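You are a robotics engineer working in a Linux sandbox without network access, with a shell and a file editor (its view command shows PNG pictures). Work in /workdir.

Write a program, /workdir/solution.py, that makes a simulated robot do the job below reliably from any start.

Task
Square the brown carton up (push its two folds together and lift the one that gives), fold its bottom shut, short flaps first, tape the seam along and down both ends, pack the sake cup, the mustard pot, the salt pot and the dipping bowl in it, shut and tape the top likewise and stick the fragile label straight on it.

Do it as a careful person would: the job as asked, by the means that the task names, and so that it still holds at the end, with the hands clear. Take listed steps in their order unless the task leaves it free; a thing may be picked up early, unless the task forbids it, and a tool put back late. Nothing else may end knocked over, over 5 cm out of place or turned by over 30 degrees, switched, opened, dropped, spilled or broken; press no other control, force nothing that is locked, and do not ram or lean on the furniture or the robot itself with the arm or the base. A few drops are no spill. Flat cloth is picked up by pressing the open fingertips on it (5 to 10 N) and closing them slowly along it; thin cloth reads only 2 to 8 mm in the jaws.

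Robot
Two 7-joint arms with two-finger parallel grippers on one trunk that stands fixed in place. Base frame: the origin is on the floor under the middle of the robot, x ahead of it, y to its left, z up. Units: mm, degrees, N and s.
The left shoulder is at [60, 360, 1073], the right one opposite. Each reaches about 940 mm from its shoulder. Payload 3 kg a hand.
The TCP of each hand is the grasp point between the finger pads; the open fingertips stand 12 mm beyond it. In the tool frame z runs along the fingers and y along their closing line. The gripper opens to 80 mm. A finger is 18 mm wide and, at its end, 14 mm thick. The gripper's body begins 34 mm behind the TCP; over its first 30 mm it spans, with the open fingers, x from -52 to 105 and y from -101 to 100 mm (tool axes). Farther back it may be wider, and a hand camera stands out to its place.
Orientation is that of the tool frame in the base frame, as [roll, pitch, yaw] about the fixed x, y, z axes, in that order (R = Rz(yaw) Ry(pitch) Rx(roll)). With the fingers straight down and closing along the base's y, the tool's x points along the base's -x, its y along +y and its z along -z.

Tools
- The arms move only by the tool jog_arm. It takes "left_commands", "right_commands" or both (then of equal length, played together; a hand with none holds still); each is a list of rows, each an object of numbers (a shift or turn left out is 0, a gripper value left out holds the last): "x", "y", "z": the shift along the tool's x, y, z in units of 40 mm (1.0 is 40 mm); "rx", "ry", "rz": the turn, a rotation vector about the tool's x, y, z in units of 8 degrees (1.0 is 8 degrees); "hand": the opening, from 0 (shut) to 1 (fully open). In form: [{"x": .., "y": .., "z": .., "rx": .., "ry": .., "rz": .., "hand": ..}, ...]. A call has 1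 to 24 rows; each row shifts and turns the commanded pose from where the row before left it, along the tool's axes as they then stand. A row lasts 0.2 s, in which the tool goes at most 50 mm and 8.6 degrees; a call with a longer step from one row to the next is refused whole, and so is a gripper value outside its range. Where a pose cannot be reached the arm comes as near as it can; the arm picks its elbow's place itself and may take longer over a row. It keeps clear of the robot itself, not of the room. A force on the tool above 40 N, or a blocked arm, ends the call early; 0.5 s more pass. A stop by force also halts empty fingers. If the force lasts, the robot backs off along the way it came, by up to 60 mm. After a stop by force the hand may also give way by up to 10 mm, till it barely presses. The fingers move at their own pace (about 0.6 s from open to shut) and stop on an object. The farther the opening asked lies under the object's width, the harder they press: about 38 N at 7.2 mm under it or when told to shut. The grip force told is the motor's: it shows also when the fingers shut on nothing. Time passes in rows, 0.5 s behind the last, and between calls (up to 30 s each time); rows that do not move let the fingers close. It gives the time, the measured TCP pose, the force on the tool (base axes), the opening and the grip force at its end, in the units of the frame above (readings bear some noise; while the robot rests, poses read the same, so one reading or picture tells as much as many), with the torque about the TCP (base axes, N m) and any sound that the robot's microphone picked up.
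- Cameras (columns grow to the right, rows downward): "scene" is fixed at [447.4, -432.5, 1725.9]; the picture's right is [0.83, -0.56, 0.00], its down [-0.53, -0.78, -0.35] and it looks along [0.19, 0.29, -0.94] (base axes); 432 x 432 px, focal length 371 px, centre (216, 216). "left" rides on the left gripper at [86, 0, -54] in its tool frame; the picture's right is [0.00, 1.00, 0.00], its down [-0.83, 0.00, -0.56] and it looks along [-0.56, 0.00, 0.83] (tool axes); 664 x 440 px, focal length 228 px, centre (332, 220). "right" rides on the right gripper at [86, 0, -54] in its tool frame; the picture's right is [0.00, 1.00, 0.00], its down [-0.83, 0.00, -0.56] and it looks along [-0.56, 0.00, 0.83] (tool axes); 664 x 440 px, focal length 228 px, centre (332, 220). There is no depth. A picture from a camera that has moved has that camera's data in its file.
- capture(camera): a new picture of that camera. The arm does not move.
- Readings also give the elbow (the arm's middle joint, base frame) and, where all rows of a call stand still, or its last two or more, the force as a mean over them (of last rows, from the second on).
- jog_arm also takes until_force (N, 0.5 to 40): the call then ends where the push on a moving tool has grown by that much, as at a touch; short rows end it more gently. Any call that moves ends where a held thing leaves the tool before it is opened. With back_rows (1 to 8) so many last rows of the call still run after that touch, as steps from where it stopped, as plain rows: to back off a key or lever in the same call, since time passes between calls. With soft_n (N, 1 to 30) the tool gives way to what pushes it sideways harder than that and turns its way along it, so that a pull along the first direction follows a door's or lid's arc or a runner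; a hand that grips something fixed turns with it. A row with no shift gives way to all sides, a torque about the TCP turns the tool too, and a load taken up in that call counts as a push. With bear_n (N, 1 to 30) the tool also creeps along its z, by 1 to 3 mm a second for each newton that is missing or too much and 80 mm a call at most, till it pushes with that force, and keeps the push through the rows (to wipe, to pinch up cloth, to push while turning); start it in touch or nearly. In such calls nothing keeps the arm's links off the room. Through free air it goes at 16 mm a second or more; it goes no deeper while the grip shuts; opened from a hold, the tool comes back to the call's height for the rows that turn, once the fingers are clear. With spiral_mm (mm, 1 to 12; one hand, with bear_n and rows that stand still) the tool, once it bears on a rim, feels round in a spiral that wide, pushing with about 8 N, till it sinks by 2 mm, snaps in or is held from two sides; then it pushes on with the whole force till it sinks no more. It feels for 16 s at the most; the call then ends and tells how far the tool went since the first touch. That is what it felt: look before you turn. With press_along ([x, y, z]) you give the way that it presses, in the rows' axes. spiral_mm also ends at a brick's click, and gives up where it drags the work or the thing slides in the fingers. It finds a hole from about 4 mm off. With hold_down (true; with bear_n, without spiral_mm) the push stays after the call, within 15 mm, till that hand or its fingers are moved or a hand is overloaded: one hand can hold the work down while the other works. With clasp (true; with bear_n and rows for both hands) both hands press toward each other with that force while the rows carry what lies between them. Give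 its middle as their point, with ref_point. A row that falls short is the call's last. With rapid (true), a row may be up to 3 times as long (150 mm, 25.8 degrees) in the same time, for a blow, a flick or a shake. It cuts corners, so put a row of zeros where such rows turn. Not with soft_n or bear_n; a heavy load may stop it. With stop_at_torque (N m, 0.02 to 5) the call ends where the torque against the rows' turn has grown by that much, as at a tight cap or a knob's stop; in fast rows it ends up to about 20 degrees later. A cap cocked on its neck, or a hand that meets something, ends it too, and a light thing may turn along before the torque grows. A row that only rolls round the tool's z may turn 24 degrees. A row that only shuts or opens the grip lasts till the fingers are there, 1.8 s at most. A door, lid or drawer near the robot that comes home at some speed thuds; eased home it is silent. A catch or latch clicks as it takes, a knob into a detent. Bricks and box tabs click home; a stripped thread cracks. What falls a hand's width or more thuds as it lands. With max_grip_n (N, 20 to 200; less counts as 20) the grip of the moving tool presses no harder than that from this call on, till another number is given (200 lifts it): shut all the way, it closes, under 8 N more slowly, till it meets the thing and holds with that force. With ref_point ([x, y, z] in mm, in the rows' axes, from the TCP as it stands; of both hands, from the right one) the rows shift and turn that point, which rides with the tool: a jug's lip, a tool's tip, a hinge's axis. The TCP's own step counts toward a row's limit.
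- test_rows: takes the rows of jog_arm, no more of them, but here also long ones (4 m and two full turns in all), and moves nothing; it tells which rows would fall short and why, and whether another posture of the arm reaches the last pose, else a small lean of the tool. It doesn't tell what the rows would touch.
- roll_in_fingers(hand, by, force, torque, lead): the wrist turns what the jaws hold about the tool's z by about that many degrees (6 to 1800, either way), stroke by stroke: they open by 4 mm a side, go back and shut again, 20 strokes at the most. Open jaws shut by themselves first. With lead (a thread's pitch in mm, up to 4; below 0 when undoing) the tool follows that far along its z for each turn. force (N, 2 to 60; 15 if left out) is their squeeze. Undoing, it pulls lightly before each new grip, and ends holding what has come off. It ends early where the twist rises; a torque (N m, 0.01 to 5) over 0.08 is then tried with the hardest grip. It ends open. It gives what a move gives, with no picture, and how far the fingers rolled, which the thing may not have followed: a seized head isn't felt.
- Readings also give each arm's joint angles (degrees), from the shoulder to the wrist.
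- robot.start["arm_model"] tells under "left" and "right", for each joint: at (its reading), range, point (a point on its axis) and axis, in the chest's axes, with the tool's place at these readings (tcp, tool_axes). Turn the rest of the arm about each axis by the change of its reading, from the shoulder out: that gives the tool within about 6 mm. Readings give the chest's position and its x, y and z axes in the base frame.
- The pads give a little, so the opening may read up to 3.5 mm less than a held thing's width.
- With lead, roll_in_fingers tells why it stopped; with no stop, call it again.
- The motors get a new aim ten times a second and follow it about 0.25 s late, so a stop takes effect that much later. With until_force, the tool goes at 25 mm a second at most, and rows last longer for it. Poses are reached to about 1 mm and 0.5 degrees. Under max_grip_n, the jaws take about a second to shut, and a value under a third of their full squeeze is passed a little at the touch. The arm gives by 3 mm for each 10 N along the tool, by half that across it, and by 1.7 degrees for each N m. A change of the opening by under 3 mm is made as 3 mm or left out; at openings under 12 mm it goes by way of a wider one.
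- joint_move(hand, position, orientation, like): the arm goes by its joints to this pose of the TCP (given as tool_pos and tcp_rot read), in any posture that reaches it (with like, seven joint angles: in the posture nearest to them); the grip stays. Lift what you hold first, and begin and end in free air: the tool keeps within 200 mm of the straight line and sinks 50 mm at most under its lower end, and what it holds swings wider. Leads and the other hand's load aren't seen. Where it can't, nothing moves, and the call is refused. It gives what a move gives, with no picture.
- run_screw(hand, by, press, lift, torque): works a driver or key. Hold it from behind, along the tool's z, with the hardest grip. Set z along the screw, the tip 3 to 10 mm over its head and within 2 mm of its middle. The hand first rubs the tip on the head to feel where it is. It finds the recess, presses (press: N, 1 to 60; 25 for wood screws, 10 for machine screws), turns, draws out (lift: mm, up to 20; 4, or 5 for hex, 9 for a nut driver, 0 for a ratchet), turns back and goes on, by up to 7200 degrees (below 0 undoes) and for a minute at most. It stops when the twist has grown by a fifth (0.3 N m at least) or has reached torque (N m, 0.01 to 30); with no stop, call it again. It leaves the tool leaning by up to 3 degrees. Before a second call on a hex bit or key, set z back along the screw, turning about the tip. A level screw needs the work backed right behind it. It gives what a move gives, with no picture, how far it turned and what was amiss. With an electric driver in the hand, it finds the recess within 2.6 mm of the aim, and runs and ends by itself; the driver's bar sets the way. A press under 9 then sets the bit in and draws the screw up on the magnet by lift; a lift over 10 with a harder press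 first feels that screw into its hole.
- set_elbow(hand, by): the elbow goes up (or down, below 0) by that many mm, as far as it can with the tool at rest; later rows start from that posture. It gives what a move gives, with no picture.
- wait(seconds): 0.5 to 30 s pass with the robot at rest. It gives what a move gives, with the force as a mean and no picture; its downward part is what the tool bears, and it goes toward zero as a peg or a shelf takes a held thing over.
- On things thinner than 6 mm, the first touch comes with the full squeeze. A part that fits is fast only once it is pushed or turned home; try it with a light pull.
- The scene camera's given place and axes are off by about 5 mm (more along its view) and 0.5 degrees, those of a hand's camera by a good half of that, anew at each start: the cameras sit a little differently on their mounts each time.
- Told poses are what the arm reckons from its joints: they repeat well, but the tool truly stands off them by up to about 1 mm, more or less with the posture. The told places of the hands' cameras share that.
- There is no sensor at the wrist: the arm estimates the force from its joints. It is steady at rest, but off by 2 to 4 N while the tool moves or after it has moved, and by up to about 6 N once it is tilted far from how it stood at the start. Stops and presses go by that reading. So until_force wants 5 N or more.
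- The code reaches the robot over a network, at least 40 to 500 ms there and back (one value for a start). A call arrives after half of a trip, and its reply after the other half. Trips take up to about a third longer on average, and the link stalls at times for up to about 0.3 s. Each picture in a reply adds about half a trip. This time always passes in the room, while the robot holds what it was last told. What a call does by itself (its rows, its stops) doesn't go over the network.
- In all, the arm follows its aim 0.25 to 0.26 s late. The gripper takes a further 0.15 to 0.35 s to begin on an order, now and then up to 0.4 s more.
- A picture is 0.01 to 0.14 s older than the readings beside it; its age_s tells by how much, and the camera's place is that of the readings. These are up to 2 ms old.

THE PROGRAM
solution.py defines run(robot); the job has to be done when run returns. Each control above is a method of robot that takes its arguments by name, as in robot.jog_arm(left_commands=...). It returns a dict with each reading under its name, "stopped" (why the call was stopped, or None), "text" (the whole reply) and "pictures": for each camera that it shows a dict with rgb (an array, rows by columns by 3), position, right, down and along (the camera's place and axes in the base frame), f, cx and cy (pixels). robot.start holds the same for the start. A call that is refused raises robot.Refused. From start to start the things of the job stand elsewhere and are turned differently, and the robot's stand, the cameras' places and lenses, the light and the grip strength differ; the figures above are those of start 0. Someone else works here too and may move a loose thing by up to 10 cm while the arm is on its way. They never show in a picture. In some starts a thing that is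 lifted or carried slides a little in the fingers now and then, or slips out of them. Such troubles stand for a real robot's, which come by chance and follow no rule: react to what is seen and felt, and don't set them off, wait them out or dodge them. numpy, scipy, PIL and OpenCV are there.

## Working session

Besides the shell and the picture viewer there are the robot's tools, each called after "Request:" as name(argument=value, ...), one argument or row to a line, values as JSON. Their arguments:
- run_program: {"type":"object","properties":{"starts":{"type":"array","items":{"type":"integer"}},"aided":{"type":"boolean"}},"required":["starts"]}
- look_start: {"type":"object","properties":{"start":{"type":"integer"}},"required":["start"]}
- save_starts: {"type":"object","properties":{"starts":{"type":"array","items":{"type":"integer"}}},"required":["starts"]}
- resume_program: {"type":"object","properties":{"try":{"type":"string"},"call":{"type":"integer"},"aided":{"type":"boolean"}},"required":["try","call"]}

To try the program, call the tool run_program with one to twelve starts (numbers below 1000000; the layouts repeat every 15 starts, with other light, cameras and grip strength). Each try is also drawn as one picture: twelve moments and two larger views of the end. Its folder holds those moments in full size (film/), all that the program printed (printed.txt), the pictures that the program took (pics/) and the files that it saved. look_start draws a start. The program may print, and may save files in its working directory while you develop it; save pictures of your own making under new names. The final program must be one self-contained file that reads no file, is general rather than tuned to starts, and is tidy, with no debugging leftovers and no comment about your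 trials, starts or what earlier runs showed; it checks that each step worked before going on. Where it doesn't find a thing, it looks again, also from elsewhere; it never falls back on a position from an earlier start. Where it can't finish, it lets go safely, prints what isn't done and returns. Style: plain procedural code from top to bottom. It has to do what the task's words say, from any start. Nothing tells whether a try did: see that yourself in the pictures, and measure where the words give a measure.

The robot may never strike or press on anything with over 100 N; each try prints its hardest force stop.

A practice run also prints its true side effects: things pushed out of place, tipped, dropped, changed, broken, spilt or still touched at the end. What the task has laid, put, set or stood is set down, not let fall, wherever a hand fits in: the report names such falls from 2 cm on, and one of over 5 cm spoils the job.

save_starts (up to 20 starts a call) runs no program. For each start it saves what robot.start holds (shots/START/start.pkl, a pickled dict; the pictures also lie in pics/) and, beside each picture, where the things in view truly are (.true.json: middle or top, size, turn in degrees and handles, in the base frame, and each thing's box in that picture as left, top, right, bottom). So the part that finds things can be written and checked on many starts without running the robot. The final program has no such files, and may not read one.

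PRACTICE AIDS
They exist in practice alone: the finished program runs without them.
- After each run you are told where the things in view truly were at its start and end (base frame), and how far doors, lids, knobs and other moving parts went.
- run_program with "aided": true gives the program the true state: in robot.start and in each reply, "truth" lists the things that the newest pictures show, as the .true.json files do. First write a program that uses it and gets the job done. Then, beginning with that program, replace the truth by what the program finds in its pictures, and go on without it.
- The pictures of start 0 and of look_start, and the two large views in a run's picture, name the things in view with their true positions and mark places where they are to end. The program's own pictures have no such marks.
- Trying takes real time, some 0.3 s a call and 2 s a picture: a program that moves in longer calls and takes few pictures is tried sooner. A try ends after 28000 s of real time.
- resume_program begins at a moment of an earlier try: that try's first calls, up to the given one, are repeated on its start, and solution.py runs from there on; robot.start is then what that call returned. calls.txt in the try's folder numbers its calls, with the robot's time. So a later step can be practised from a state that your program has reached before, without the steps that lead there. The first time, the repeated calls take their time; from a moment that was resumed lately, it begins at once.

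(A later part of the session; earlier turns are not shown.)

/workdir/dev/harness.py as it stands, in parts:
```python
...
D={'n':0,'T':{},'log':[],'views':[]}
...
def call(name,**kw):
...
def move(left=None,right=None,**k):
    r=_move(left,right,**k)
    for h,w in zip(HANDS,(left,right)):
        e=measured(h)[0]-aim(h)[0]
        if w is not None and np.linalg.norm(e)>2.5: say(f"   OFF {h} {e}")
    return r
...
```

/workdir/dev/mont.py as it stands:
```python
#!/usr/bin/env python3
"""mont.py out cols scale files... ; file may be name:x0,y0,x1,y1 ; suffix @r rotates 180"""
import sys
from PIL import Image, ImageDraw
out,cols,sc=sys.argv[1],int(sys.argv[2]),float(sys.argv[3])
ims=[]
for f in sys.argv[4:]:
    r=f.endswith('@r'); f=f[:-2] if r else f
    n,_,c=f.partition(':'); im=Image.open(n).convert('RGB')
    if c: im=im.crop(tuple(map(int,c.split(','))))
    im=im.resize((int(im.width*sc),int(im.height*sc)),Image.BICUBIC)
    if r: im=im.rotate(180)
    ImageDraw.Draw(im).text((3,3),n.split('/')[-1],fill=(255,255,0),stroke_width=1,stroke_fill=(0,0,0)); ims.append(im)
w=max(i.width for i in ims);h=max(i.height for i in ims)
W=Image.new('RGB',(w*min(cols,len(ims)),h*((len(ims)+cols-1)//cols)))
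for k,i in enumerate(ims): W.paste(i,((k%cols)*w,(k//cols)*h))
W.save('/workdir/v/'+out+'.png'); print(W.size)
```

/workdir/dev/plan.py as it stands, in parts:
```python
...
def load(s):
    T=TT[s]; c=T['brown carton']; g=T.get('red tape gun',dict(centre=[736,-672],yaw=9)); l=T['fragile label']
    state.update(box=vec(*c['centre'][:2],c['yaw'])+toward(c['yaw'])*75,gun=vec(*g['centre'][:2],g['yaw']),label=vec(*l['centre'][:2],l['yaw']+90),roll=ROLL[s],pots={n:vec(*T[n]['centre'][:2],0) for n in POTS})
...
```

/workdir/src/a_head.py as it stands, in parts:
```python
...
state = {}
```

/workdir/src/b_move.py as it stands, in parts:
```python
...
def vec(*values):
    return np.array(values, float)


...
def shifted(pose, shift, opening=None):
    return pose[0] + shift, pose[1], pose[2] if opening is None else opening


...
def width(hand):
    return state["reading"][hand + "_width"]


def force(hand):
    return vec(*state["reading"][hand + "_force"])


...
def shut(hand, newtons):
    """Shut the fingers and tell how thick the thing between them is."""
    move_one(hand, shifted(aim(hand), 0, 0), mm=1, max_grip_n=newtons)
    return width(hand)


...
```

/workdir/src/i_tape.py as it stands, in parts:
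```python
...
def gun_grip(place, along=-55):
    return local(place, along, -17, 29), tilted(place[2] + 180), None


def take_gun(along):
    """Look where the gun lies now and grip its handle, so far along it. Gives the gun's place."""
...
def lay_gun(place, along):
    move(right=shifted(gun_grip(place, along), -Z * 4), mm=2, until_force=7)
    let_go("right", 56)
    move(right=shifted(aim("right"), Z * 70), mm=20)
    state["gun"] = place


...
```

Request:
run_program(
  starts=[13,1,2,3],
  aided=true,
)

```text
start 13: the program ran to its end; ended at 691 s after 247 calls; force stops 1, the hardest at 41 N; side effects: pk sake is still touched; picture: runs/053_start13/film.png
truly, at the start (base frame, mm): brown carton middle [731.0, -73.0, 742.0], turned -93.0 degrees; sake cup middle [625.0, 235.0, 760.0], turned 134.0 degrees; brown carton inside top [686.0, -71.0, 818.0], turned -93.0 degrees; mustard pot middle [718.0, 243.0, 761.0], turned -49.0 degrees; salt pot middle [894.0, 91.0, 759.0], turned -24.0 degrees; dipping bowl middle [649.0, 121.0, 757.0], turned 172.0 degrees; fragile label middle [862.0, 282.0, 815.0], turned -81.0 degrees; brown carton back bottom flap middle [634.0, -218.0, 751.0], turned to 0.0 degrees (shut 90.0, open 0.0); brown carton front bottom flap middle [642.0, -68.0, 742.0], turned to 0.0 degrees (shut 90.0, open 0.0); brown carton left bottom flap middle [648.0, -39.0, 748.0], turned to 0.0 degrees (shut 90.0, open 0.0); brown carton back wall middle [723.0, -223.0, 751.0], turned to 178.0 degrees (shut 90.0, open 0.0); brown carton left wall middle [733.0, -43.0, 748.0], turned to 2.0 degrees (shut 90.0, open 0.0); brown carton back top flap middle [811.0, -228.0, 751.0], turned to 0.0 degrees (shut 90.0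, open 0.0); label feeder middle [887.0, 286.0, 777.0], turned -81.0 degrees; brown carton left top flap middle [817.0, -48.0, 748.0], turned to 0.0 degrees (shut 90.0, open 0.0); brown carton front top flap middle [820.0, -78.0, 742.0], turned to 0.0 degrees (shut 90.0, open 0.0)
truly, at the end (base frame, mm): brown carton middle [627.0, -260.0, 792.0], turned 87.0 degrees; sake cup middle [660.0, -258.0, 800.0], turned -49.0 degrees; brown carton inside top [704.0, -264.0, 748.0], turned 87.0 degrees; mustard pot middle [671.0, -183.0, 769.0], turned -44.0 degrees; dipping bowl middle [661.0, -335.0, 765.0], turned 20.0 degrees; fragile label middle [862.0, 282.0, 815.0], turned -81.0 degrees; brown carton front bottom flap middle [665.0, -262.0, 742.0], turned to 90.1 degrees (shut 90.0, open 0.0); brown carton left bottom flap middle [699.0, -329.0, 746.0], turned to 89.8 degrees (shut 90.0, open 0.0); brown carton right bottom flap middle [709.0, -192.0, 746.0], turned to 89.8 degrees (shut 90.0, open 0.0); brown carton front top flap middle [600.0, -259.0, 870.0], turned to -44.2 degrees (shut 90.0, open 0.0); brown carton right wall middle [709.0, -154.0, 792.0], turned to 87.5 degrees (shut 90.0, open 0.0); brown carton left wall middle [699.0, -368.0, 792.0], turned to 87.5 degrees (shut 90.0, open 0.0); brown carton back wall middle [781.0, -261.0, 792.0], turned to 92.5 degrees (shut 90.0, open 0.0); brown carton right top flap middle [709.0, -137.0, 873.0], turned to -26.5 degrees (shut 90.0, open 0.0); brown carton left top flap middle [699.0, -385.0, 873.0], turned to -27.8 degrees (shut 90.0, open 0.0); brown carton back top flap middle [807.0, -263.0, 871.0], turned to -43.6 degrees (shut 90.0, open 0.0)
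truly, parts that move: brown carton back bottom flap turns from 90 (shut) to 0 (open) degrees: 0 at the start, -0.9 to 90.3 on the way, 90.1 at the end; brown carton front bottom flap turns from 90 (shut) to 0 (open) degrees: 0 at the start, -0.4 to 90.3 on the way, 90.1 at the end; brown carton left bottom flap turns from 90 (shut) to 0 (open) degrees: 0 at the start, 0 to 146.2 on the way, 89.8 at the end; brown carton back wall turns from 90 (shut) to 0 (open) degrees: 178 at the start, 45.1 to 178 on the way, 92.5 at the end; brown carton left wall turns from 90 (shut) to 0 (open) degrees: 2 at the start, 2 to 134.9 on the way, 87.5 at the end; brown carton back top flap turns from 90 (shut) to 0 (open) degrees: 0 at the start, -87.6 to 0.5 on the way, -43.6 at the end; brown carton left top flap turns from 90 (shut) to 0 (open) degrees: 0 at the start, -59.6 to 0 on the way, -27.8 at the end; brown carton front top flap turns from 90 (shut) to 0 (open) degrees: 0 at the start, -88.6 to 1.2 on the way, -44.2 at the end
FAILED in pack_pots 244 RuntimeError('stopped in row 4 (right hand): the force on the tool passed its limit at 41 N (the readings are from after the stop); the commanded pose is now the measured one')

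start 1: the program ran to its end; ended at 361 s after 119 calls; force stops 0; side effects: pk carton back bottom is still touched; pk carton front bottom is still touched; picture: runs/053_start1/film.png
truly, at the start (base frame, mm): brown carton middle [714.0, -143.0, 742.0], turned -80.0 degrees; sake cup middle [595.0, 59.0, 760.0], turned -89.0 degrees; brown carton inside top [670.0, -151.0, 818.0], turned -80.0 degrees; mustard pot middle [776.0, 181.0, 761.0], turned 35.0 degrees; salt pot middle [687.0, 32.0, 759.0], turned -87.0 degrees; dipping bowl middle [888.0, -37.0, 757.0], turned 157.0 degrees; fragile label middle [903.0, 106.0, 815.0], turned -105.0 degrees; brown carton back bottom flap middle [653.0, -307.0, 751.0], turned to 0.0 degrees (shut 90.0, open 0.0); brown carton back wall middle [740.0, -291.0, 751.0], turned to 178.0 degrees (shut 90.0, open 0.0); brown carton front bottom flap middle [626.0, -159.0, 742.0], turned to 0.0 degrees (shut 90.0, open 0.0); brown carton left bottom flap middle [625.0, -129.0, 748.0], turned to 0.0 degrees (shut 90.0, open 0.0); brown carton left wall middle [708.0, -114.0, 748.0], turned to 2.0 degrees (shut 90.0, open 0.0); brown carton back top flap middle [828.0, -275.0, 751.0], turned to 0.0 degrees (shut 90.0, open 0.0); brown carton front top flap middle [801.0, -127.0, 742.0], turned to 0.0 degrees (shut 90.0, open 0.0); brown carton left top flap middle [792.0, -98.0, 748.0], turned to 0.0 degrees (shut 90.0, open 0.0)
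truly, at the end (base frame, mm): brown carton middle [641.0, -251.0, 866.0], turned -21.0 degrees; sake cup middle [595.0, 59.0, 760.0], turned -89.0 degrees; brown carton inside top [668.0, -179.0, 911.0], turned -21.0 degrees; mustard pot middle [775.0, 144.0, 761.0], turned -4.0 degrees; salt pot middle [718.0, 59.0, 759.0], turned -102.0 degrees; dipping bowl middle [679.0, 146.0, 757.0], turned 167.0 degrees; fragile label middle [903.0, 106.0, 815.0], turned -105.0 degrees; brown carton left bottom flap middle [606.0, -158.0, 913.0], turned to 89.7 degrees (shut 90.0, open 0.0); brown carton front bottom flap middle [655.0, -216.0, 918.0], turned to 88.6 degrees (shut 90.0, open 0.0); brown carton back bottom flap middle [688.0, -145.0, 918.0], turned to 88.5 degrees (shut 90.0, open 0.0); brown carton left wall middle [571.0, -143.0, 866.0], turned to 87.6 degrees (shut 90.0, open 0.0); red tape gun middle [838.0, -599.0, 769.0], turned -14.0 degrees; brown carton back wall middle [701.0, -110.0, 866.0], turned to 92.4 degrees (shut 90.0, open 0.0); brown carton right bottom flap middle [736.0, -203.0, 913.0], turned to 89.7 degrees (shut 90.0, open 0.0); brown carton left top flap middle [571.0, -143.0, 782.0], turned to 0.0 degrees (shut 90.0, open 0.0); brown carton right wall middle [771.0, -218.0, 866.0], turned to 87.6 degrees (shut 90.0, open 0.0)
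truly, parts that move: brown carton back bottom flap turns from 90 (shut) to 0 (open) degrees: 0 at the start, -0.5 to 90.3 on the way, 88.5 at the end; brown carton back wall turns from 90 (shut) to 0 (open) degrees: 178 at the start, 45.4 to 178 on the way, 92.4 at the end; brown carton front bottom flap turns from 90 (shut) to 0 (open) degrees: 0 at the start, -0.3 to 90.3 on the way, 88.6 at the end; brown carton left bottom flap turns from 90 (shut) to 0 (open) degrees: 0 at the start, 0 to 145.5 on the way, 89.7 at the end; brown carton left wall turns from 90 (shut) to 0 (open) degrees: 2 at the start, 2 to 134.6 on the way, 87.6 at the end; brown carton back top flap turns from 90 (shut) to 0 (open) degrees: 0 at the start, 0 to 0.6 on the way, 0.2 at the end; brown carton front top flap turns from 90 (shut) to 0 (open) degrees: 0 at the start, 0 to 1.8 on the way, 1.8 at the end; brown carton left top flap turns from 90 (shut) to 0 (open) degrees: 0 at the start, 0 to 0 on the way, 0 at the end
FAILED in tape_bottom 116 Slip('right')

start 2: the program ran to its end; ended at 356 s after 118 calls; force stops 0; side effects: none; picture: runs/053_start2/film.png
truly, at the start (base frame, mm): brown carton middle [712.0, -91.0, 742.0], turned -84.0 degrees; sake cup middle [866.0, 35.0, 760.0], turned 104.0 degrees; brown carton inside top [668.0, -95.0, 818.0], turned -84.0 degrees; mustard pot middle [576.0, 194.0, 761.0], turned -72.0 degrees; salt pot middle [733.0, 301.0, 759.0], turned 41.0 degrees; dipping bowl middle [766.0, 90.0, 757.0], turned -19.0 degrees; fragile label middle [887.0, 215.0, 815.0], turned -108.0 degrees; brown carton back bottom flap middle [641.0, -249.0, 751.0], turned to 0.0 degrees (shut 90.0, open 0.0); brown carton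 back wall middle [729.0, -240.0, 751.0], turned to 178.0 degrees (shut 90.0, open 0.0); brown carton front bottom flap middle [624.0, -100.0, 742.0], turned to 0.0 degrees (shut 90.0, open 0.0); brown carton left bottom flap middle [625.0, -70.0, 748.0], turned to 0.0 degrees (shut 90.0, open 0.0); brown carton back top flap middle [817.0, -230.0, 751.0], turned to 0.0 degrees (shut 90.0, open 0.0); brown carton left wall middle [709.0, -61.0, 748.0], turned to 2.0 degrees (shut 90.0, open 0.0); brown carton front top flap middle [801.0, -81.0, 742.0], turned to 0.0 degrees (shut 90.0, open 0.0); brown carton left top flap middle [794.0, -51.0, 748.0], turned to 0.0 degrees (shut 90.0, open 0.0); red tape gun middle [755.0, -463.0, 769.0], turned 10.0 degrees
truly, at the end (base frame, mm): brown carton middle [642.0, -248.0, 866.0], turned -20.0 degrees; sake cup middle [866.0, 35.0, 760.0], turned 104.0 degrees; brown carton inside top [669.0, -176.0, 911.0], turned -20.0 degrees; mustard pot middle [576.0, 194.0, 761.0], turned -72.0 degrees; salt pot middle [733.0, 301.0, 759.0], turned 41.0 degrees; dipping bowl middle [657.0, 121.0, 757.0], turned -18.0 degrees; fragile label middle [887.0, 215.0, 815.0], turned -108.0 degrees; brown carton back bottom flap middle [691.0, -135.0, 940.0], turned to 53.3 degrees (shut 90.0, open 0.0); brown carton left bottom flap middle [607.0, -155.0, 914.0], turned to 89.0 degrees (shut 90.0, open 0.0); brown carton front bottom flap middle [653.0, -220.0, 940.0], turned to 53.3 degrees (shut 90.0, open 0.0); brown carton left wall middle [572.0, -140.0, 866.0], turned to 87.4 degrees (shut 90.0, open 0.0); brown carton back wall middle [702.0, -107.0, 866.0], turned to 92.6 degrees (shut 90.0, open 0.0); brown carton right bottom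 flap middle [737.0, -200.0, 914.0], turned to 88.9 degrees (shut 90.0, open 0.0); brown carton right wall middle [772.0, -215.0, 866.0], turned to 87.4 degrees (shut 90.0, open 0.0); brown carton left top flap middle [572.0, -140.0, 782.0], turned to 0.0 degrees (shut 90.0, open 0.0); brown carton back top flap middle [701.0, -108.0, 778.0], turned to 1.7 degrees (shut 90.0, open 0.0)
truly, parts that move: brown carton back bottom flap turns from 90 (shut) to 0 (open) degrees: 0 at the start, -1.2 to 90.3 on the way, 53.3 at the end; brown carton back wall turns from 90 (shut) to 0 (open) degrees: 178 at the start, 45.7 to 178 on the way, 92.6 at the end; brown carton front bottom flap turns from 90 (shut) to 0 (open) degrees: 0 at the start, -0.2 to 90.3 on the way, 53.3 at the end; brown carton left bottom flap turns from 90 (shut) to 0 (open) degrees: 0 at the start, 0 to 144.8 on the way, 89 at the end; brown carton back top flap turns from 90 (shut) to 0 (open) degrees: 0 at the start, 0 to 1.7 on the way, 1.7 at the end; brown carton left wall turns from 90 (shut) to 0 (open) degrees: 2 at the start, 2 to 134.3 on the way, 87.4 at the end; brown carton front top flap turns from 90 (shut) to 0 (open) degrees: 0 at the start, 0 to 1.4 on the way, 0.4 at the end; brown carton left top flap turns from 90 (shut) to 0 (open) degrees: 0 at the start, 0 to 0 on the way, 0 at the end
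FAILED in tape_bottom 115 RuntimeError("the tape doesn't take on the carton")

start 3: the program ran to its end; ended at 276 s after 84 calls; force stops 1, the hardest at 40 N; side effects: pk carton back bottom is still touched; pk carton front bottom is still touched; picture: runs/053_start3/film.png
truly, at the start (base frame, mm): brown carton middle [712.0, -45.0, 742.0], turned -81.0 degrees; sake cup middle [661.0, 130.0, 760.0], turned 135.0 degrees; brown carton inside top [668.0, -52.0, 818.0], turned -81.0 degrees; mustard pot middle [667.0, 344.0, 761.0], turned -2.0 degrees; salt pot middle [657.0, 258.0, 759.0], turned -162.0 degrees; dipping bowl middle [762.0, 151.0, 757.0], turned 83.0 degrees; fragile label middle [864.0, 264.0, 815.0], turned -66.0 degrees; brown carton back bottom flap middle [648.0, -207.0, 751.0], turned to 0.0 degrees (shut 90.0, open 0.0); brown carton back wall middle [736.0, -193.0, 751.0], turned to 178.0 degrees (shut 90.0, open 0.0); brown carton front bottom flap middle [624.0, -59.0, 742.0], turned to 0.0 degrees (shut 90.0, open 0.0); brown carton left bottom flap middle [623.0, -29.0, 748.0], turned to 0.0 degrees (shut 90.0, open 0.0); brown carton left wall middle [707.0, -15.0, 748.0], turned to 2.0 degrees (shut 90.0, open 0.0); brown carton back top flap middle [824.0, -179.0, 751.0], turned to 0.0 degrees (shut 90.0, open 0.0); brown carton front top flap middle [800.0, -31.0, 742.0], turned to 0.0 degrees (shut 90.0, open 0.0); brown carton left top flap middle [791.0, -2.0, 748.0], turned to 0.0 degrees (shut 90.0, open 0.0); red tape gun middle [738.0, -480.0, 769.0], turned 14.0 degrees
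truly, at the end (base frame, mm): brown carton middle [644.0, -254.0, 866.0], turned -19.0 degrees; sake cup middle [661.0, 130.0, 760.0], turned 135.0 degrees; brown carton inside top [669.0, -181.0, 911.0], turned -19.0 degrees; mustard pot middle [667.0, 344.0, 761.0], turned -2.0 degrees; salt pot middle [657.0, 258.0, 759.0], turned -162.0 degrees; dipping bowl middle [762.0, 151.0, 757.0], turned 83.0 degrees; fragile label middle [864.0, 264.0, 815.0], turned -66.0 degrees; brown carton left bottom flap middle [607.0, -161.0, 913.0], turned to 90.0 degrees (shut 90.0, open 0.0); brown carton front bottom flap middle [656.0, -218.0, 918.0], turned to 88.3 degrees (shut 90.0, open 0.0); brown carton back bottom flap middle [688.0, -147.0, 918.0], turned to 88.2 degrees (shut 90.0, open 0.0); red tape gun middle [738.0, -480.0, 769.0], turned 14.0 degrees; brown carton left wall middle [572.0, -147.0, 866.0], turned to 87.4 degrees (shut 90.0, open 0.0); brown carton back wall middle [701.0, -111.0, 866.0], turned to 92.6 degrees (shut 90.0, open 0.0); brown carton right bottom flap middle [738.0, -204.0, 913.0], turned to 90.3 degrees (shut 90.0, open 0.0); brown carton left top flap middle [572.0, -147.0, 782.0], turned to 0.0 degrees (shut 90.0, open 0.0); brown carton right wall middle [773.0, -218.0, 866.0], turned to 87.4 degrees (shut 90.0, open 0.0)
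truly, parts that move: brown carton back bottom flap turns from 90 (shut) to 0 (open) degrees: 0 at the start, -1.1 to 90.3 on the way, 88.2 at the end; brown carton back wall turns from 90 (shut) to 0 (open) degrees: 178 at the start, 45.6 to 178 on the way, 92.6 at the end; brown carton front bottom flap turns from 90 (shut) to 0 (open) degrees: 0 at the start, -0.2 to 90.3 on the way, 88.3 at the end; brown carton left bottom flap turns from 90 (shut) to 0 (open) degrees: 0 at the start, 0 to 144.3 on the way, 90 at the end; brown carton left wall turns from 90 (shut) to 0 (open) degrees: 2 at the start, 2 to 134.4 on the way, 87.4 at the end; brown carton back top flap turns from 90 (shut) to 0 (open) degrees: 0 at the start, 0 to 0.9 on the way, 0.4 at the end; brown carton front top flap turns from 90 (shut) to 0 (open) degrees: 0 at the start, 0 to 1.3 on the way, 1.3 at the end; brown carton left top flap turns from 90 (shut) to 0 (open) degrees: 0 at the start, 0 to 0 on the way, 0 at the end
FAILED in tape_bottom 81 RuntimeError('stopped in row 6 (right hand): the force on the tool passed its limit at 40 N (the readings are from after the stop); the commanded pose is now the measured one')
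```

```bash
cd /workdir; grep -h "^t0" runs/053*/log.txt; for s in 1 2 3; do echo "--- $s"; N=34 W=170 dev/lg 053_start$s '== tape_bottom' 'run:' | grep -v OFF; done
```

```text
t0 1798753122.9116006
t0 1798753123.92396
t0 1798753123.4261692
t0 1798753124.0333521
--- 1
== tape_bottom 110
111 take_gun:3 R[0,-2,2]w80
find_gun [] -> [ 855.6 -585.6 -13.2]
113 take_gun:8 R[-1,-1,2]w56
114 take_gun:9 R[-1,0,1]w56
115 take_gun:9 R[-1,-1,2]w22 gun[855,-585,769]/-13
116 tape_seam:12 R[1,0,0]w0 stopped in row 7 (right hand): the held thing left the tool bb=88 fb=89 gun[838,-599,769]/-14
run:1320 tape_bottom:1224 tape_seam:1060 move:1297 move:186
--- 2
== tape_bottom 89
90 take_gun:3 R[0,-2,0]w80
find_gun [] -> [ 755.1 -463.8 10.4]
92 take_gun:8 R[0,-1,0]w56
93 take_gun:9 R[0,0,0]w56
94 take_gun:9 R[0,0,2]w22
95 tape_seam:12 R[-1,-1,-4]w22 gun[745,-465,882]/10t37
96 tape_seam:13 R[-2,-2,-4]w22 gun[798,-366,1096]/48t118
97 tape_seam:13 R[-2,-2,-3]w22 gun[807,-352,1106]/63t126
98 begin_strip:3 R[-2,-2,-4]w22 gun[843,-205,1031]/63t126
99 begin_strip:5 R[-1,-1,-3]w22 gun[823,-198,1031]/63t126
100 begin_strip:6 R[-2,-1,-4]w22 gun[824,-198,1076]/63t126
101 begin_strip:7 R[0,-1,-2]w22 gun[782,-184,1087]/50t125
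102 begin_strip:9 R[3,0,-4]w22 gun[691,-151,1085]/49t124
103 begin_strip:12 R[-1,0,-3]w22 C[642,-253,866]/-20/90 gun[716,-159,1115]/63t126
begin_strip [] -> None
104 begin_strip:3 R[-1,-1,-4]w22 C[642,-252,866]/-20/90 gun[843,-206,1030]/63t125
105 begin_strip:5 R[-2,-1,-3]w22 gun[822,-198,1030]/63t125
106 begin_strip:6 R[-2,-3,-3]w22 gun[824,-199,1076]/63t125
107 begin_strip:7 R[-2,-2,-3]w22 gun[782,-183,1086]/50t124
108 begin_strip:9 R[4,-3,-4]w22 gun[691,-151,1085]/48t124
109 begin_strip:12 R[-2,0,-3]w22 C[642,-253,866]/-20/90 gun[715,-159,1114]/62t125
begin_strip [] -> None
110 tape_seam:20 R[-1,0,-4]w22 C[642,-252,866]/-20/90 gun[755,-445,1015]/-13t44
111 tape_seam:20 R[-2,-1,1]w22 gun[759,-463,772]/10t1
112 lay_gun:1 R[-3,0,-1]w22 TOUCH6 bb=88 fb=88 lw=87 gun[759,-463,769]/10
113 lay_gun:2 R[-2,0,0]w56
114 lay_gun:3 R[0,-1,0]w56
115 tape_seam:24 L[2,1,1]w20 R[-2,-2,-1]w56 C[642,-248,866]/-20/90 bb=53 bt=2 fb=53 lb=89 rb=89
run:1320 tape_bottom:1224 tape_seam:1073 require:117
--- 3
== tape_bottom 77
78 take_gun:3 R[0,0,0]w80 C[644,-254,866]/-19/90
find_gun [] -> [ 738.4 -479.4 14.6]
80 take_gun:8 R[0,1,0]w56
81 take_gun:9 R[1,1,-1]w56 stopped in row 6 (right hand): the force on the tool passed its limit at 40 N ; the commande bb=88 fb=88
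run:1320 tape_bottom:1224 tape_seam:1058 take_gun:981 move:1297 move:187 require:117
```

```bash
cd /workdir; python3 - <<'E'
import glob
from PIL import Image
f3=sorted(glob.glob('runs/053_start3/pics/*right.png'))[-2:]; f1=sorted(glob.glob('runs/053_start1/pics/*right.png'))[-1:]; fs=sorted(glob.glob('runs/053_start3/pics/*scene.png'))[-1:]
import os; os.system('python3 dev/mont.py a 2 1 '+' '.join(f3+f1+fs))
E
grep -h -A12 '"red tape gun"' shots/2/pics/*scene.true.json | tr -d ' \n' | cut -c1-600; python3 - <<'E'
import pickle
T=pickle.load(open('/workdir/runs/053_start2/dev.pkl','rb'))['T']; print(T['red tape gun'])
E
```

```text
(1328, 880)
{"time_s":0.0,"things":[{"name":"browncarton","centre":[712.0,-91.0,742.0],"size":[210.0,101.0,4.0],"yaw":-84.0,"tilt":0,"foot_top_z":[740.0,743.0]},{"name":"sakecup","centre":[866.0,35.0,760.0],"size":[51.0,51.0,41.0],"yaw":104.0,"tilt":0,"foot_top_z":[740.0,781.0],"box":[209,146,228,167]},{"name":"browncartoninside","top":[668.0,-95.0,818.0],"size":[198.0,138.0],"yaw":-84.0},{"name":"mustardpot","centre":[576.0,194.0,761.0],"size":[55.0,55.0,43.0],"yaw":-72.0,"tilt":0,"foot_top_z":[740.0,783.0],"box":[154,260,177,283]},{"name":"saltpot","centre":[733.0,301.0,759.0],"size":[55.0,55.0,39.0],"y
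{'name': 'red tape gun', 'centre': [759.0, -463.0, 769.0], 'size': [307.0, 125.0, 58.0], 'yaw': 10.0, 'tilt': 0, 'foot_top_z': [740.0, 798.0], 'handles': [[670.0, -497.0, 769.0]]}
```

View /workdir/v/a.png

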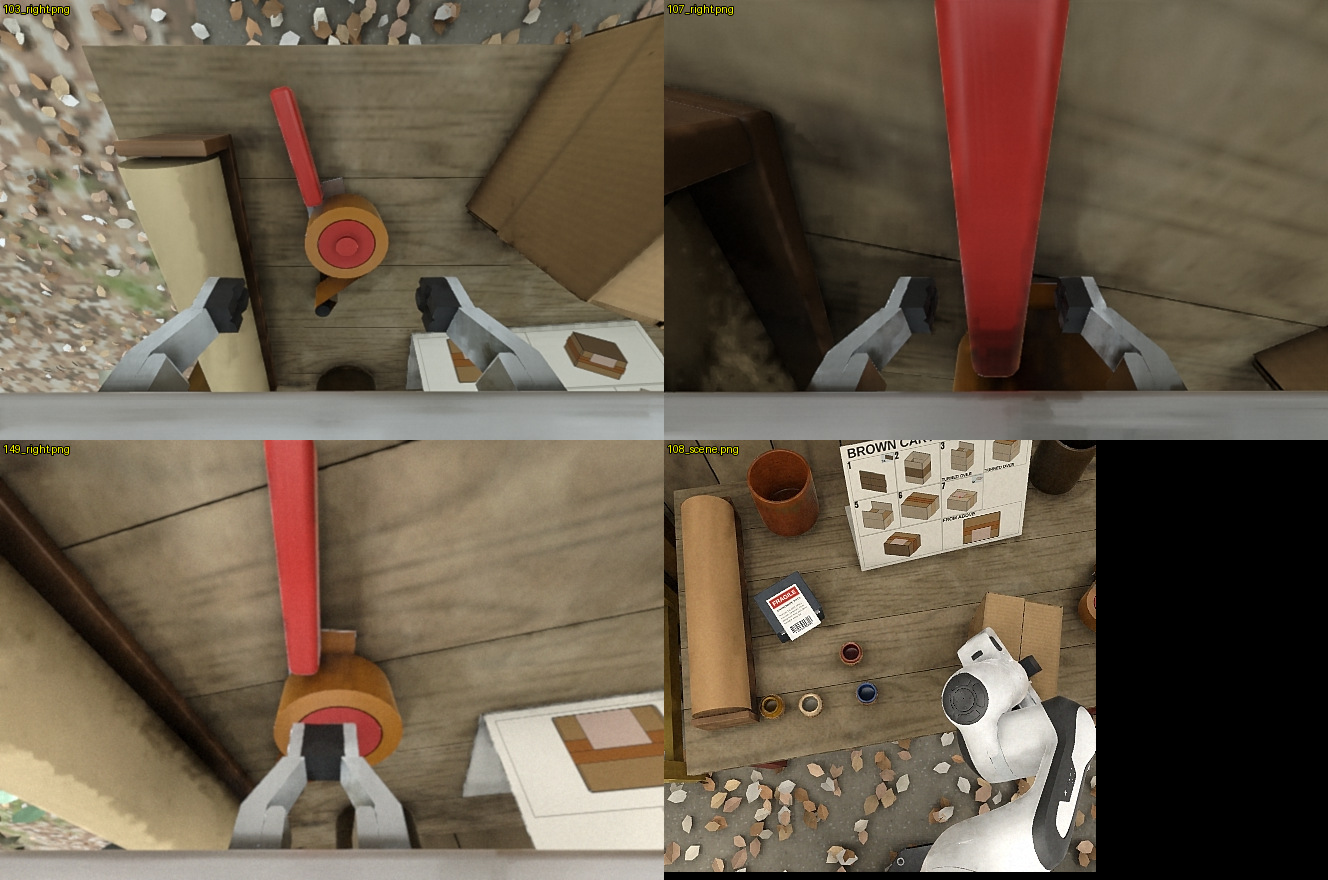

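```bash
cd /workdir/dev; cat > x2.py <<'E'
def trial():
    for along in (-55,-55,-40,-40,-34):
        p=take_gun(along)
        t0=vec(*state['reading']['right_torque']); f0=force('right')
        move(right=shifted(gun_grip(p,along),Z*30),mm=8)
        r=call('wait',seconds=2); call('capture',camera='right')
        print(along,'grip',r['right_grasp_force'],width('right'),'dF',force('right')-f0,'dT',np.round(vec(*r['right_torque'])-t0,2).tolist(),D['T']['red tape gun']['centre'],D['T']['red tape gun']['tilt'])
        move(right=shifted(gun_grip(p,along),Z*8),mm=8)
        lay_gun(p,along)
E
./build from=053_start2:tape_bottom only=trial add=x2.py; cd ..; N=40 W=150 C=1 dev/lg 053_start13 'tape_seam:12' '== open_top'; N=24 W=150 dev/lg 053_start13 '^22[5-9] '
```

```text
resume 053_start2 call 89
built 1335
83 tape_seam:12 R[0,-1,-4]w22 gun[821,-477,919]/1
84 tape_seam:13 R[-5,-4,-8]w22 gun[799,-383,1098]/-21t90
85 begin_strip:3 R[-4,-4,-9]w22 gun[834,-237,1022]/-22t90
86 begin_strip:5 R[1,-6,-9]w22 heard: rip gun[818,-232,1024]/-25t89
OFF right [ 2.6 -0.3 1. ]
87 begin_strip:6 R[-3,-4,-7]w22 heard: rip, rip gun[816,-230,1068]/-25t89
88 begin_strip:7 R[-2,-3,-2]w22 gun[776,-215,1080]/-20t90
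OFF right [1.6 1.6 1.5]
89 begin_strip:9 R[-3,-4,1]w22 heard: rip, rip, rip gun[683,-182,1080]/-20t90
OFF right [1.8 1.7 2.6]
begin_strip [] -> 185.3
OFF left [-1.3 -0.6 5.6]
93 end_strip:3 R[-4,-3,-2]w22 heard: rip, rip, rip gun[495,-114,1053]/-20t90
94 end_strip:3 R[-6,-2,-3]w22 gun[486,-111,1051]/-20t89
OFF right [0.6 2.4 1.6]
95 end_strip:4 R[-5,-4,-8]w22 C[643,-253,866]/-20/90 gun[444,-96,1004]/-20t90
OFF right [1.3 2.4 0.3]
96 end_strip:5 R[-8,-1,-7]w22 heard: rip, rip C[644,-254,866]/-19/90 gun[443,-96,952]/-20t90
97 end_strip:6 R[-9,-2,-6]w22 heard: snap gun[511,-120,1010]/-21t89
OFF right [0.5 2.8 0.6]
98 end_strip:7 R[-5,-2,-9]w22 gun[520,-123,1112]/-21t90
99 tape_seam:20 R[-1,0,-7]w22 C[644,-253,866]/-19/90 gun[785,-464,1057]/-39t38
100 tape_seam:20 R[-1,0,-4]w22 gun[820,-478,781]/1t1
101 lay_gun:1 R[0,-2,-4]w22 TOUCH8 gun[821,-479,769]/1
OFF left [-0.5 -1.3 5.9]
find_box [] -> (([ 673.4, -182.9, -20.1]), (0.6558692719831786)) true [ 672.5 -182. -19. ]
taped [] -> True
== open_top 111
225 set_in:12 R[0,-2,1]w65
226 push_to_far_side:2 R[1,-2,2]w38
227 push_to_far_side:3 R[0,-2,1]w26 C[627,-260,792]/87/90 bowl[661,-335,765] must[671,-183,769] salt[690,-262,763]
228 pack_pots:9 R[0,-2,0]w26
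find_box [] -> (([ 704.1, -261.1, -93. ]), (0.6014197056332444)) true [ 704. -261. -93.]
234 pick_pot:5 R[0,-1,-1]w80
235 pick_pot:5 R[1,-1,0]w80
find_pot ['sake cup'] -> [623.5 234.8 0. ]
237 pick_pot:12 R[0,-1,0]w70
238 pick_pot:13 R[0,-1,0]w49
239 pick_pot:14 R[0,-1,-1]w49 cup[615,235,821]
pick_pot ['sake cup'] -> True
240 set_in:7 R[0,-1,-1]w49 cup[664,-110,972]t25
241 set_in:7 R[1,-2,1]w49 cup[683,-259,955]t1
242 set_in:8 R[1,0,2]w49 cup[668,-259,825]
243 set_in:9 R[-5,-2,32]w49 cup[662,-258,801]t8 salt[688,-261,764]t7
OFF right [ 4. 0.1 14. ]
244 set_in:10 R[0,0,8]w49 stopped in row 4 (right hand): the force on the tool passed its limit at 41 N ; the commande cup[660,-258,800]t12 salt[691,-
run:1320 pack_pots:1140 set_in:1111 move:1297 move:187 require:117
```

Request:
resume_program(
  try="053_start2",
  call=89,
  aided=true,
)

```text
start 2: the program ran to its end; ended at 381 s after 60 calls; force stops 0; side effects: pk carton back bottom is still touched; pk carton front bottom is still touched; picture: runs/054_start2/film.png
truly, at the start (base frame, mm): brown carton middle [712.0, -91.0, 742.0], turned -84.0 degrees; sake cup middle [866.0, 35.0, 760.0], turned 104.0 degrees; brown carton inside top [668.0, -95.0, 818.0], turned -84.0 degrees; mustard pot middle [576.0, 194.0, 761.0], turned -72.0 degrees; salt pot middle [733.0, 301.0, 759.0], turned 41.0 degrees; dipping bowl middle [766.0, 90.0, 757.0], turned -19.0 degrees; fragile label middle [887.0, 215.0, 815.0], turned -108.0 degrees; brown carton back bottom flap middle [641.0, -249.0, 751.0], turned to 0.0 degrees (shut 90.0, open 0.0); brown carton back wall middle [729.0, -240.0, 751.0], turned to 178.0 degrees (shut 90.0, open 0.0); brown carton front bottom flap middle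 [624.0, -100.0, 742.0], turned to 0.0 degrees (shut 90.0, open 0.0); brown carton left bottom flap middle [625.0, -70.0, 748.0], turned to 0.0 degrees (shut 90.0, open 0.0); brown carton back top flap middle [817.0, -230.0, 751.0], turned to 0.0 degrees (shut 90.0, open 0.0); brown carton left wall middle [709.0, -61.0, 748.0], turned to 2.0 degrees (shut 90.0, open 0.0); brown carton front top flap middle [801.0, -81.0, 742.0], turned to 0.0 degrees (shut 90.0, open 0.0); brown carton left top flap middle [794.0, -51.0, 748.0], turned to 0.0 degrees (shut 90.0, open 0.0); red tape gun middle [755.0, -463.0, 769.0], turned 10.0 degrees
truly, at the end (base frame, mm): brown carton middle [642.0, -252.0, 866.0], turned -20.0 degrees; sake cup middle [866.0, 35.0, 760.0], turned 104.0 degrees; brown carton inside top [668.0, -180.0, 911.0], turned -20.0 degrees; mustard pot middle [576.0, 194.0, 761.0], turned -72.0 degrees; salt pot middle [733.0, 301.0, 759.0], turned 41.0 degrees; dipping bowl middle [657.0, 121.0, 757.0], turned -18.0 degrees; fragile label middle [887.0, 215.0, 815.0], turned -108.0 degrees; brown carton left bottom flap middle [606.0, -159.0, 914.0], turned to 89.5 degrees (shut 90.0, open 0.0); brown carton front bottom flap middle [655.0, -217.0, 923.0], turned to 81.8 degrees (shut 90.0, open 0.0); brown carton back bottom flap middle [688.0, -145.0, 922.0], turned to 81.9 degrees (shut 90.0, open 0.0); brown carton left wall middle [571.0, -145.0, 866.0], turned to 87.5 degrees (shut 90.0, open 0.0); red tape gun middle [757.0, -462.0, 769.0], turned 13.0 degrees; brown carton back wall middle [700.0, -110.0, 866.0], turned to 92.5 degrees (shut 90.0, open 0.0); brown carton right bottom flap middle [737.0, -203.0, 914.0], turned to 89.5 degrees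 (shut 90.0, open 0.0); brown carton left top flap middle [571.0, -145.0, 782.0], turned to 0.0 degrees (shut 90.0, open 0.0); brown carton right wall middle [772.0, -217.0, 866.0], turned to 87.5 degrees (shut 90.0, open 0.0)
truly, parts that move: brown carton back bottom flap turns from 90 (shut) to 0 (open) degrees: 0 at the start, -1.2 to 90.3 on the way, 81.9 at the end; brown carton back wall turns from 90 (shut) to 0 (open) degrees: 178 at the start, 45.7 to 178 on the way, 92.5 at the end; brown carton front bottom flap turns from 90 (shut) to 0 (open) degrees: 0 at the start, -0.2 to 90.3 on the way, 81.8 at the end; brown carton left bottom flap turns from 90 (shut) to 0 (open) degrees: 0 at the start, 0 to 144.8 on the way, 89.5 at the end; brown carton back top flap turns from 90 (shut) to 0 (open) degrees: 0 at the start, -0.3 to 1.4 on the way, 0.6 at the end; brown carton left wall turns from 90 (shut) to 0 (open) degrees: 2 at the start, 2 to 134.3 on the way, 87.5 at the end; brown carton front top flap turns from 90 (shut) to 0 (open) degrees: 0 at the start, 0 to 1.4 on the way, 1.2 at the end; brown carton left top flap turns from 90 (shut) to 0 (open) degrees: 0 at the start, 0 to 0 on the way, 0 at the end
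-55 grip 26.6 22.0 dF [ 0.1  0.1 -4. ] dT [0.09, 0.68, -0.13] [754.0, -463.0, 791.0] 9
-55 grip 26.7 22.0 dF [ 0.6 -0.4 -4.4] dT [-0.08, 0.82, -0.2] [754.0, -462.0, 790.0] 8
-40 grip 27.2 22.0 dF [-1.4  0.7 -4.8] dT [-0.01, 0.28, 0.1] [755.0, -461.0, 798.0] 0
-40 grip 26.6 22.0 dF [ 0.3 -2.6 -3.5] dT [0.45, 0.18, 0.05] [756.0, -462.0, 798.0] 0
-34 grip 27.0 22.0 dF [-0.3 -2.  -6.1] dT [0.12, 0.6, -0.22] [756.0, -461.0, 799.0] 0
OK to trial 149
```

```bash
cd /workdir/dev; cat > x2.py <<'E'
def trial():
    for along,z,N in ((-37,0,200),(-37,0,20),(-33,0,20),(-29,0,20)):
        p=take_gun(along); shut('right',N)
        move(right=shifted(gun_grip(p,along),Z*40),mm=10)
        r=call('wait',seconds=2); call('capture',camera='right')
        print(along,'grip',r['right_grasp_force'],width('right'),D['T']['red tape gun']['centre'],D['T']['red tape gun']['tilt'])
        move(right=shifted(gun_grip(p,along),Z*8),mm=8)
        lay_gun(p,along)
E
./build from=053_start1:tape_bottom only=trial add=x2.py; cd ..; N=50 W=150 C=1 dev/lg 053_start13 '== open_top' '^226' | grep -v -e find_pot -e pick_pot -e shift_pot
```

```text
resume 053_start1 call 110
built 1334
== open_top 111
113 turn_over:12 L[2,9,-4]w60 R[-8,-11,-5]w60 C[645,-253,867]/-20/90
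OFF left [3.3 4.5 0.1]
OFF right [-0.7 -3.6 -0.3]
114 turn_over:13 L[2,7,-6]w60 R[-7,-9,-3]w60 C[639,-251,910]/-18/90
115 turn_over:13 L[2,6,-6]w60 R[-8,-10,-4]w60 C[639,-252,865]/130/90
OFF left [ 2. 4.2 -0.4]
OFF right [-0.1 -4.7 0.2]
116 turn_over:15 L[0,6,-2]w59 R[-9,-12,-1]w60 C[640,-252,854]/102/89 lw=88
OFF left [2.5 3.3 2.4]
OFF right [ 0.1 -5.8 2. ]
117 turn_over:16 L[-1,-2,-4]w60 R[-4,-2,-5]w60 C[638,-252,848]/70/87
118 turn_over:17 L[0,9,-3]w60 R[-8,-12,0]w60 C[641,-250,850]/70/88
OFF left [3.7 5.3 0.2]
OFF right [ 0.5 -4.8 1.8]
119 turn_over:18 L[-2,9,-5]w60 R[-3,-12,-6]w60 C[628,-247,869]/159/90
120 turn_over:18 L[-1,8,-4]w60 R[-3,-10,-4]w60 C[628,-247,804]/159/89
OFF left [ 1.2 4.5 -0.4]
OFF right [ 0.9 -5.3 0.3]
121 turn_over:20 L[0,8,-5]w60 R[-4,-10,-4]w60 C[626,-247,793]/159/90
OFF left [-0.2 4.9 -0.5]
OFF right [ 0.4 -5.3 0.3]
122 turn_over:21 L[-1,-3,-4]w60 R[-4,-2,-4]w60 C[625,-245,792]/158/90
find_box [] -> (([ 651.8, -174.2, -21.7]), (0.6426693402247173)) true [ 650.5 -172.5 -22. ]
127 splay_flaps:9 L[-2,-3,4]w64 R[0,1,5]w64 C[624,-246,792]/159/90 bt=-82 ft=-82
128 splay_flaps:9 L[-4,-1,4]w64 R[1,1,4]w64 bt=-88 ft=-89
OFF left [ 0.2 -1.8 2.8]
129 splay_flaps:10 L[-1,-1,-1]w64 R[-1,-1,-1]w64 C[623,-246,792]/158/90 bt=-44 ft=-44
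133 turn_box:13 R[-1,0,0]w3 C[624,-241,792]/156/90
134 turn_box:14 R[0,0,1]w3 C[602,-259,793]/88/90
135 turn_box:15 R[0,0,1]w80 C[602,-259,792]/88/90
find_box [] -> (([ 678.6, -261.8, -92.2]), (0.573365719107871)) true [ 678.5 -259. -92. ]
141 splay_flaps:9 L[-2,-4,2]w64 R[-2,2,4]w64 C[602,-257,792]/86/90 lt=-60 rt=-57
OFF left [-0.2 0.2 2.8]
OFF right [0.6 0.8 2.3]
142 splay_flaps:10 L[1,0,-1]w64 R[0,-2,0]w64 lt=-28 rt=-27
find_box [] -> (([ 679.2, -261.9, -94.4]), (0.5676960692804527)) true [ 679. -259.5 -94. ]
== pack_pots 145
152 set_in:7 R[2,-2,1]w54 bowl[660,-197,968]t8
153 set_in:7 R[2,-2,2]w54 bowl[662,-287,959]t17
154 set_in:8 R[0,-2,2]w54 bowl[643,-286,828]t17
155 set_in:9 R[0,-1,2]w54 C[602,-258,792]/86/90 bowl[637,-285,778]t17
156 set_in:10 R[2,0,7]w54 C[601,-260,792]/85/90 ft=-49 bowl[636,-284,770]t17
157 set_in:11 R[1,-1,3]w65 bowl[636,-284,763]t10
OFF right [0.8 0.9 2.5]
158 set_in:12 R[0,0,2]w65 ft=-44
```

Request:
resume_program(
  try="053_start1",
  call=110,
  aided=true,
)

```text
start 1: the program ran to its end; ended at 365 s after 13 calls; force stops 0; side effects: pk carton back bottom is still touched; pk carton front bottom is still touched; picture: runs/055_start1/film.png
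truly, at the start (base frame, mm): brown carton middle [714.0, -143.0, 742.0], turned -80.0 degrees; sake cup middle [595.0, 59.0, 760.0], turned -89.0 degrees; brown carton inside top [670.0, -151.0, 818.0], turned -80.0 degrees; mustard pot middle [776.0, 181.0, 761.0], turned 35.0 degrees; salt pot middle [687.0, 32.0, 759.0], turned -87.0 degrees; dipping bowl middle [888.0, -37.0, 757.0], turned 157.0 degrees; fragile label middle [903.0, 106.0, 815.0], turned -105.0 degrees; brown carton back bottom flap middle [653.0, -307.0, 751.0], turned to 0.0 degrees (shut 90.0, open 0.0); brown carton back wall middle [740.0, -291.0, 751.0], turned to 178.0 degrees (shut 90.0, open 0.0); brown carton front bottom flap middle [626.0, -159.0, 742.0], turned to 0.0 degrees (shut 90.0, open 0.0); brown carton left bottom flap middle [625.0, -129.0, 748.0], turned to 0.0 degrees (shut 90.0, open 0.0); brown carton left wall middle [708.0, -114.0, 748.0], turned to 2.0 degrees (shut 90.0, open 0.0); brown carton back top flap middle [828.0, -275.0, 751.0], turned to 0.0 degrees (shut 90.0, open 0.0); brown carton front top flap middle [801.0, -127.0, 742.0], turned to 0.0 degrees (shut 90.0, open 0.0); brown carton left top flap middle [792.0, -98.0, 748.0], turned to 0.0 degrees (shut 90.0, open 0.0)
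truly, at the end (base frame, mm): brown carton middle [641.0, -251.0, 866.0], turned -21.0 degrees; sake cup middle [595.0, 59.0, 760.0], turned -89.0 degrees; brown carton inside top [668.0, -179.0, 911.0], turned -21.0 degrees; mustard pot middle [775.0, 144.0, 761.0], turned -4.0 degrees; salt pot middle [718.0, 59.0, 759.0], turned -102.0 degrees; dipping bowl middle [679.0, 146.0, 757.0], turned 167.0 degrees; fragile label middle [903.0, 106.0, 815.0], turned -105.0 degrees; brown carton left bottom flap middle [606.0, -158.0, 913.0], turned to 89.7 degrees (shut 90.0, open 0.0); red tape gun middle [839.0, -594.0, 769.0], turned -15.0 degrees; brown carton front bottom flap middle [655.0, -216.0, 918.0], turned to 88.6 degrees (shut 90.0, open 0.0); brown carton back bottom flap middle [688.0, -145.0, 918.0], turned to 88.5 degrees (shut 90.0, open 0.0); brown carton left wall middle [571.0, -143.0, 866.0], turned to 87.6 degrees (shut 90.0, open 0.0); brown carton back wall middle [701.0, -110.0, 866.0], turned to 92.4 degrees (shut 90.0, open 0.0); brown carton right bottom flap middle [736.0, -203.0, 913.0], turned to 89.7 degrees (shut 90.0, open 0.0); brown carton left top flap middle [571.0, -143.0, 782.0], turned to 0.0 degrees (shut 90.0, open 0.0); brown carton right wall middle [771.0, -218.0, 866.0], turned to 87.6 degrees (shut 90.0, open 0.0)
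truly, parts that move: brown carton back bottom flap turns from 90 (shut) to 0 (open) degrees: 0 at the start, -0.5 to 90.3 on the way, 88.5 at the end; brown carton back wall turns from 90 (shut) to 0 (open) degrees: 178 at the start, 45.4 to 178 on the way, 92.4 at the end; brown carton front bottom flap turns from 90 (shut) to 0 (open) degrees: 0 at the start, -0.3 to 90.3 on the way, 88.6 at the end; brown carton left bottom flap turns from 90 (shut) to 0 (open) degrees: 0 at the start, 0 to 145.5 on the way, 89.7 at the end; brown carton left wall turns from 90 (shut) to 0 (open) degrees: 2 at the start, 2 to 134.6 on the way, 87.6 at the end; brown carton back top flap turns from 90 (shut) to 0 (open) degrees: 0 at the start, -0.3 to 0.9 on the way, -0.2 at the end; brown carton front top flap turns from 90 (shut) to 0 (open) degrees: 0 at the start, 0 to 1.8 on the way, 1.8 at the end; brown carton left top flap turns from 90 (shut) to 0 (open) degrees: 0 at the start, 0 to 0 on the way, 0 at the end
-37 grip 30.0 0.0 [839.0, -594.0, 769.0] 0
FAILED in trial 120 Slip('right')
```

```bash
cd /workdir; N=20 W=200 dev/lg 055; N=30 W=150 C=1 dev/lg 053_start1 '== make_room' '== square_up' | grep -v -e find_ -e OFF; echo; N=70 W=150 C=1 dev/lg 053_start13 '^158 ' '^226' | grep -v -e find_pot -e pick_pot -e shift_pot -e OFF | head -30
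```

```text
t0 1798756737.230582
== trial 110
111 take_gun:3 R[0,-2,2]w80 C[641,-251,866]/-21/90 ft=2 lw=88 bowl[679,146,757] labe[903,106,815]/-105 must[775,144,761] gun[855,-586,769]/-14 cup[595,59,760] salt[718,59,759]
find_gun [] -> [ 855.3 -585.6 -13.2]
113 take_gun:8 R[-1,-1,2]w56
114 take_gun:9 R[1,-1,2]w56
115 take_gun:9 R[0,-1,1]w22 gun[855,-584,769]/-13
116 trial:2 R[-2,0,5]w22
117 trial:3 R[1,0,-1]w27 gun[841,-594,770]/-15t2
118 trial:4 L[0,1,8]w19 R[1,0,1]w0 gun[839,-594,769]/-15
120 trial:6 R[1,-1,1]w0 stopped in row 1 (right hand): the held thing left the tool bb=89 fb=89
run:1328 trial:1257 move:1305 move:186
121 run:14 cap left bb=88
== make_room 13
19 pick_pot:13 R[0,1,-1]w52 bowl[890,-36,757]t1
20 pick_pot:14 R[-1,0,-2]w52 bowl[875,-40,817]
pick_pot ['dipping bowl'] -> True
21 shift_pot:10 R[-1,0,-1]w52 bowl[666,138,816]t1
22 shift_pot:11 R[0,0,-1]w52 bowl[675,144,776]t1
23 shift_pot:12 R[1,-1,1]w52 bowl[679,146,757]t1
24 leave_pot:1 R[0,0,-1]w70 bowl[679,146,757]
30 pick_pot:13 R[0,0,1]w54 salt[687,33,759]
31 pick_pot:14 R[0,-1,-2]w54 salt[688,33,819]
pick_pot ['salt pot'] -> True
32 shift_pot:10 R[0,0,0]w54 salt[717,60,819]
33 shift_pot:11 R[1,0,-1]w54 salt[717,60,778]
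34 shift_pot:12 R[0,-1,2]w54 salt[718,59,759]
38 pick_pot:5 L[1,0,0]w80 croc[1170,100,814]/-90
41 pick_pot:13 L[-1,0,1]w38 must[775,181,761]
42 pick_pot:14 L[0,0,0]w38 must[775,179,820]
pick_pot ['mustard pot'] -> True
43 shift_pot:10 L[-1,-1,0]w38 must[773,143,820]
44 shift_pot:11 L[0,-1,0]w38 must[775,144,779]
45 shift_pot:12 L[0,0,1]w39 must[775,144,761]
== square_up 50

158 set_in:12 R[0,0,2]w65 ft=-44
161 push_to_end:4 R[1,-1,2]w0 C[601,-260,792]/86/90 bowl[634,-305,765]
162 push_to_end:5 R[1,-2,2]w56 bowl[632,-335,765]
find_box [] -> (([ 677.2, -265.1, -94.6]), (0.5904409410349429)) true [ 677.5 -263. -94. ]
186 set_in:7 R[0,-1,-1]w54 must[666,-238,962]t17
187 set_in:8 R[-1,-2,-1]w54 must[652,-236,832]t17
188 set_in:9 R[0,-1,0]w54 must[646,-235,782]t17
189 set_in:10 R[0,-2,3]w54 C[601,-258,792]/86/90 bowl[633,-333,765] must[644,-236,774]t17
190 set_in:11 R[1,-2,3]w65 must[645,-234,768]t11
191 set_in:12 R[-1,0,0]w65 bowl[632,-332,765] must[644,-234,768]t11
194 push_to_end:4 R[-1,-1,0]w0 C[601,-259,792]/85/90 bowl[632,-334,765] must[646,-210,769]
195 push_to_end:5 R[-1,-1,0]w56 C[601,-256,792]/85/90 bowl[632,-332,765] must[649,-180,769]
198 pack_pots:10 cap right rt=-26
find_box [] -> (([ 677.6, -261.5, -95.1]), (0.5958123490596279)) true [ 678. -259.5 -95. ]
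220 set_in:7 R[1,-1,1]w54 salt[672,-261,955]
221 set_in:8 R[0,-2,2]w54 salt[658,-259,823]
222 set_in:9 R[1,-3,1]w54 salt[651,-258,773]
223 set_in:10 R[1,-2,3]w54 salt[650,-257,763]
227 push_to_far_side:3 R[0,-2,1]w26 C[627,-260,792]/87/90 bowl[661,-335,765] must[671,-183,769] salt[690,-262,763]
find_box [] -> (([ 704.1, -261.1, -93. ]), (0.6014197056332444)) true [ 704. -261. -93.]
240 set_in:7 R[0,-1,-1]w49 cup[664,-110,972]t25
241 set_in:7 R[1,-2,1]w49 cup[683,-259,955]t1
242 set_in:8 R[1,0,2]w49 cup[668,-259,825]
243 set_in:9 R[-5,-2,32]w49 cup[662,-258,801]t8 salt[688,-261,764]t7
244 set_in:10 R[0,0,8]w49 stopped in row 4 (right hand): the force on the tool passed its limit at 41 N ; the commande cup[660,-258,800]t12 salt[691,-
run:1320 pack_pots:1140 set_in:1111 move:1297 move:187 require:117
```

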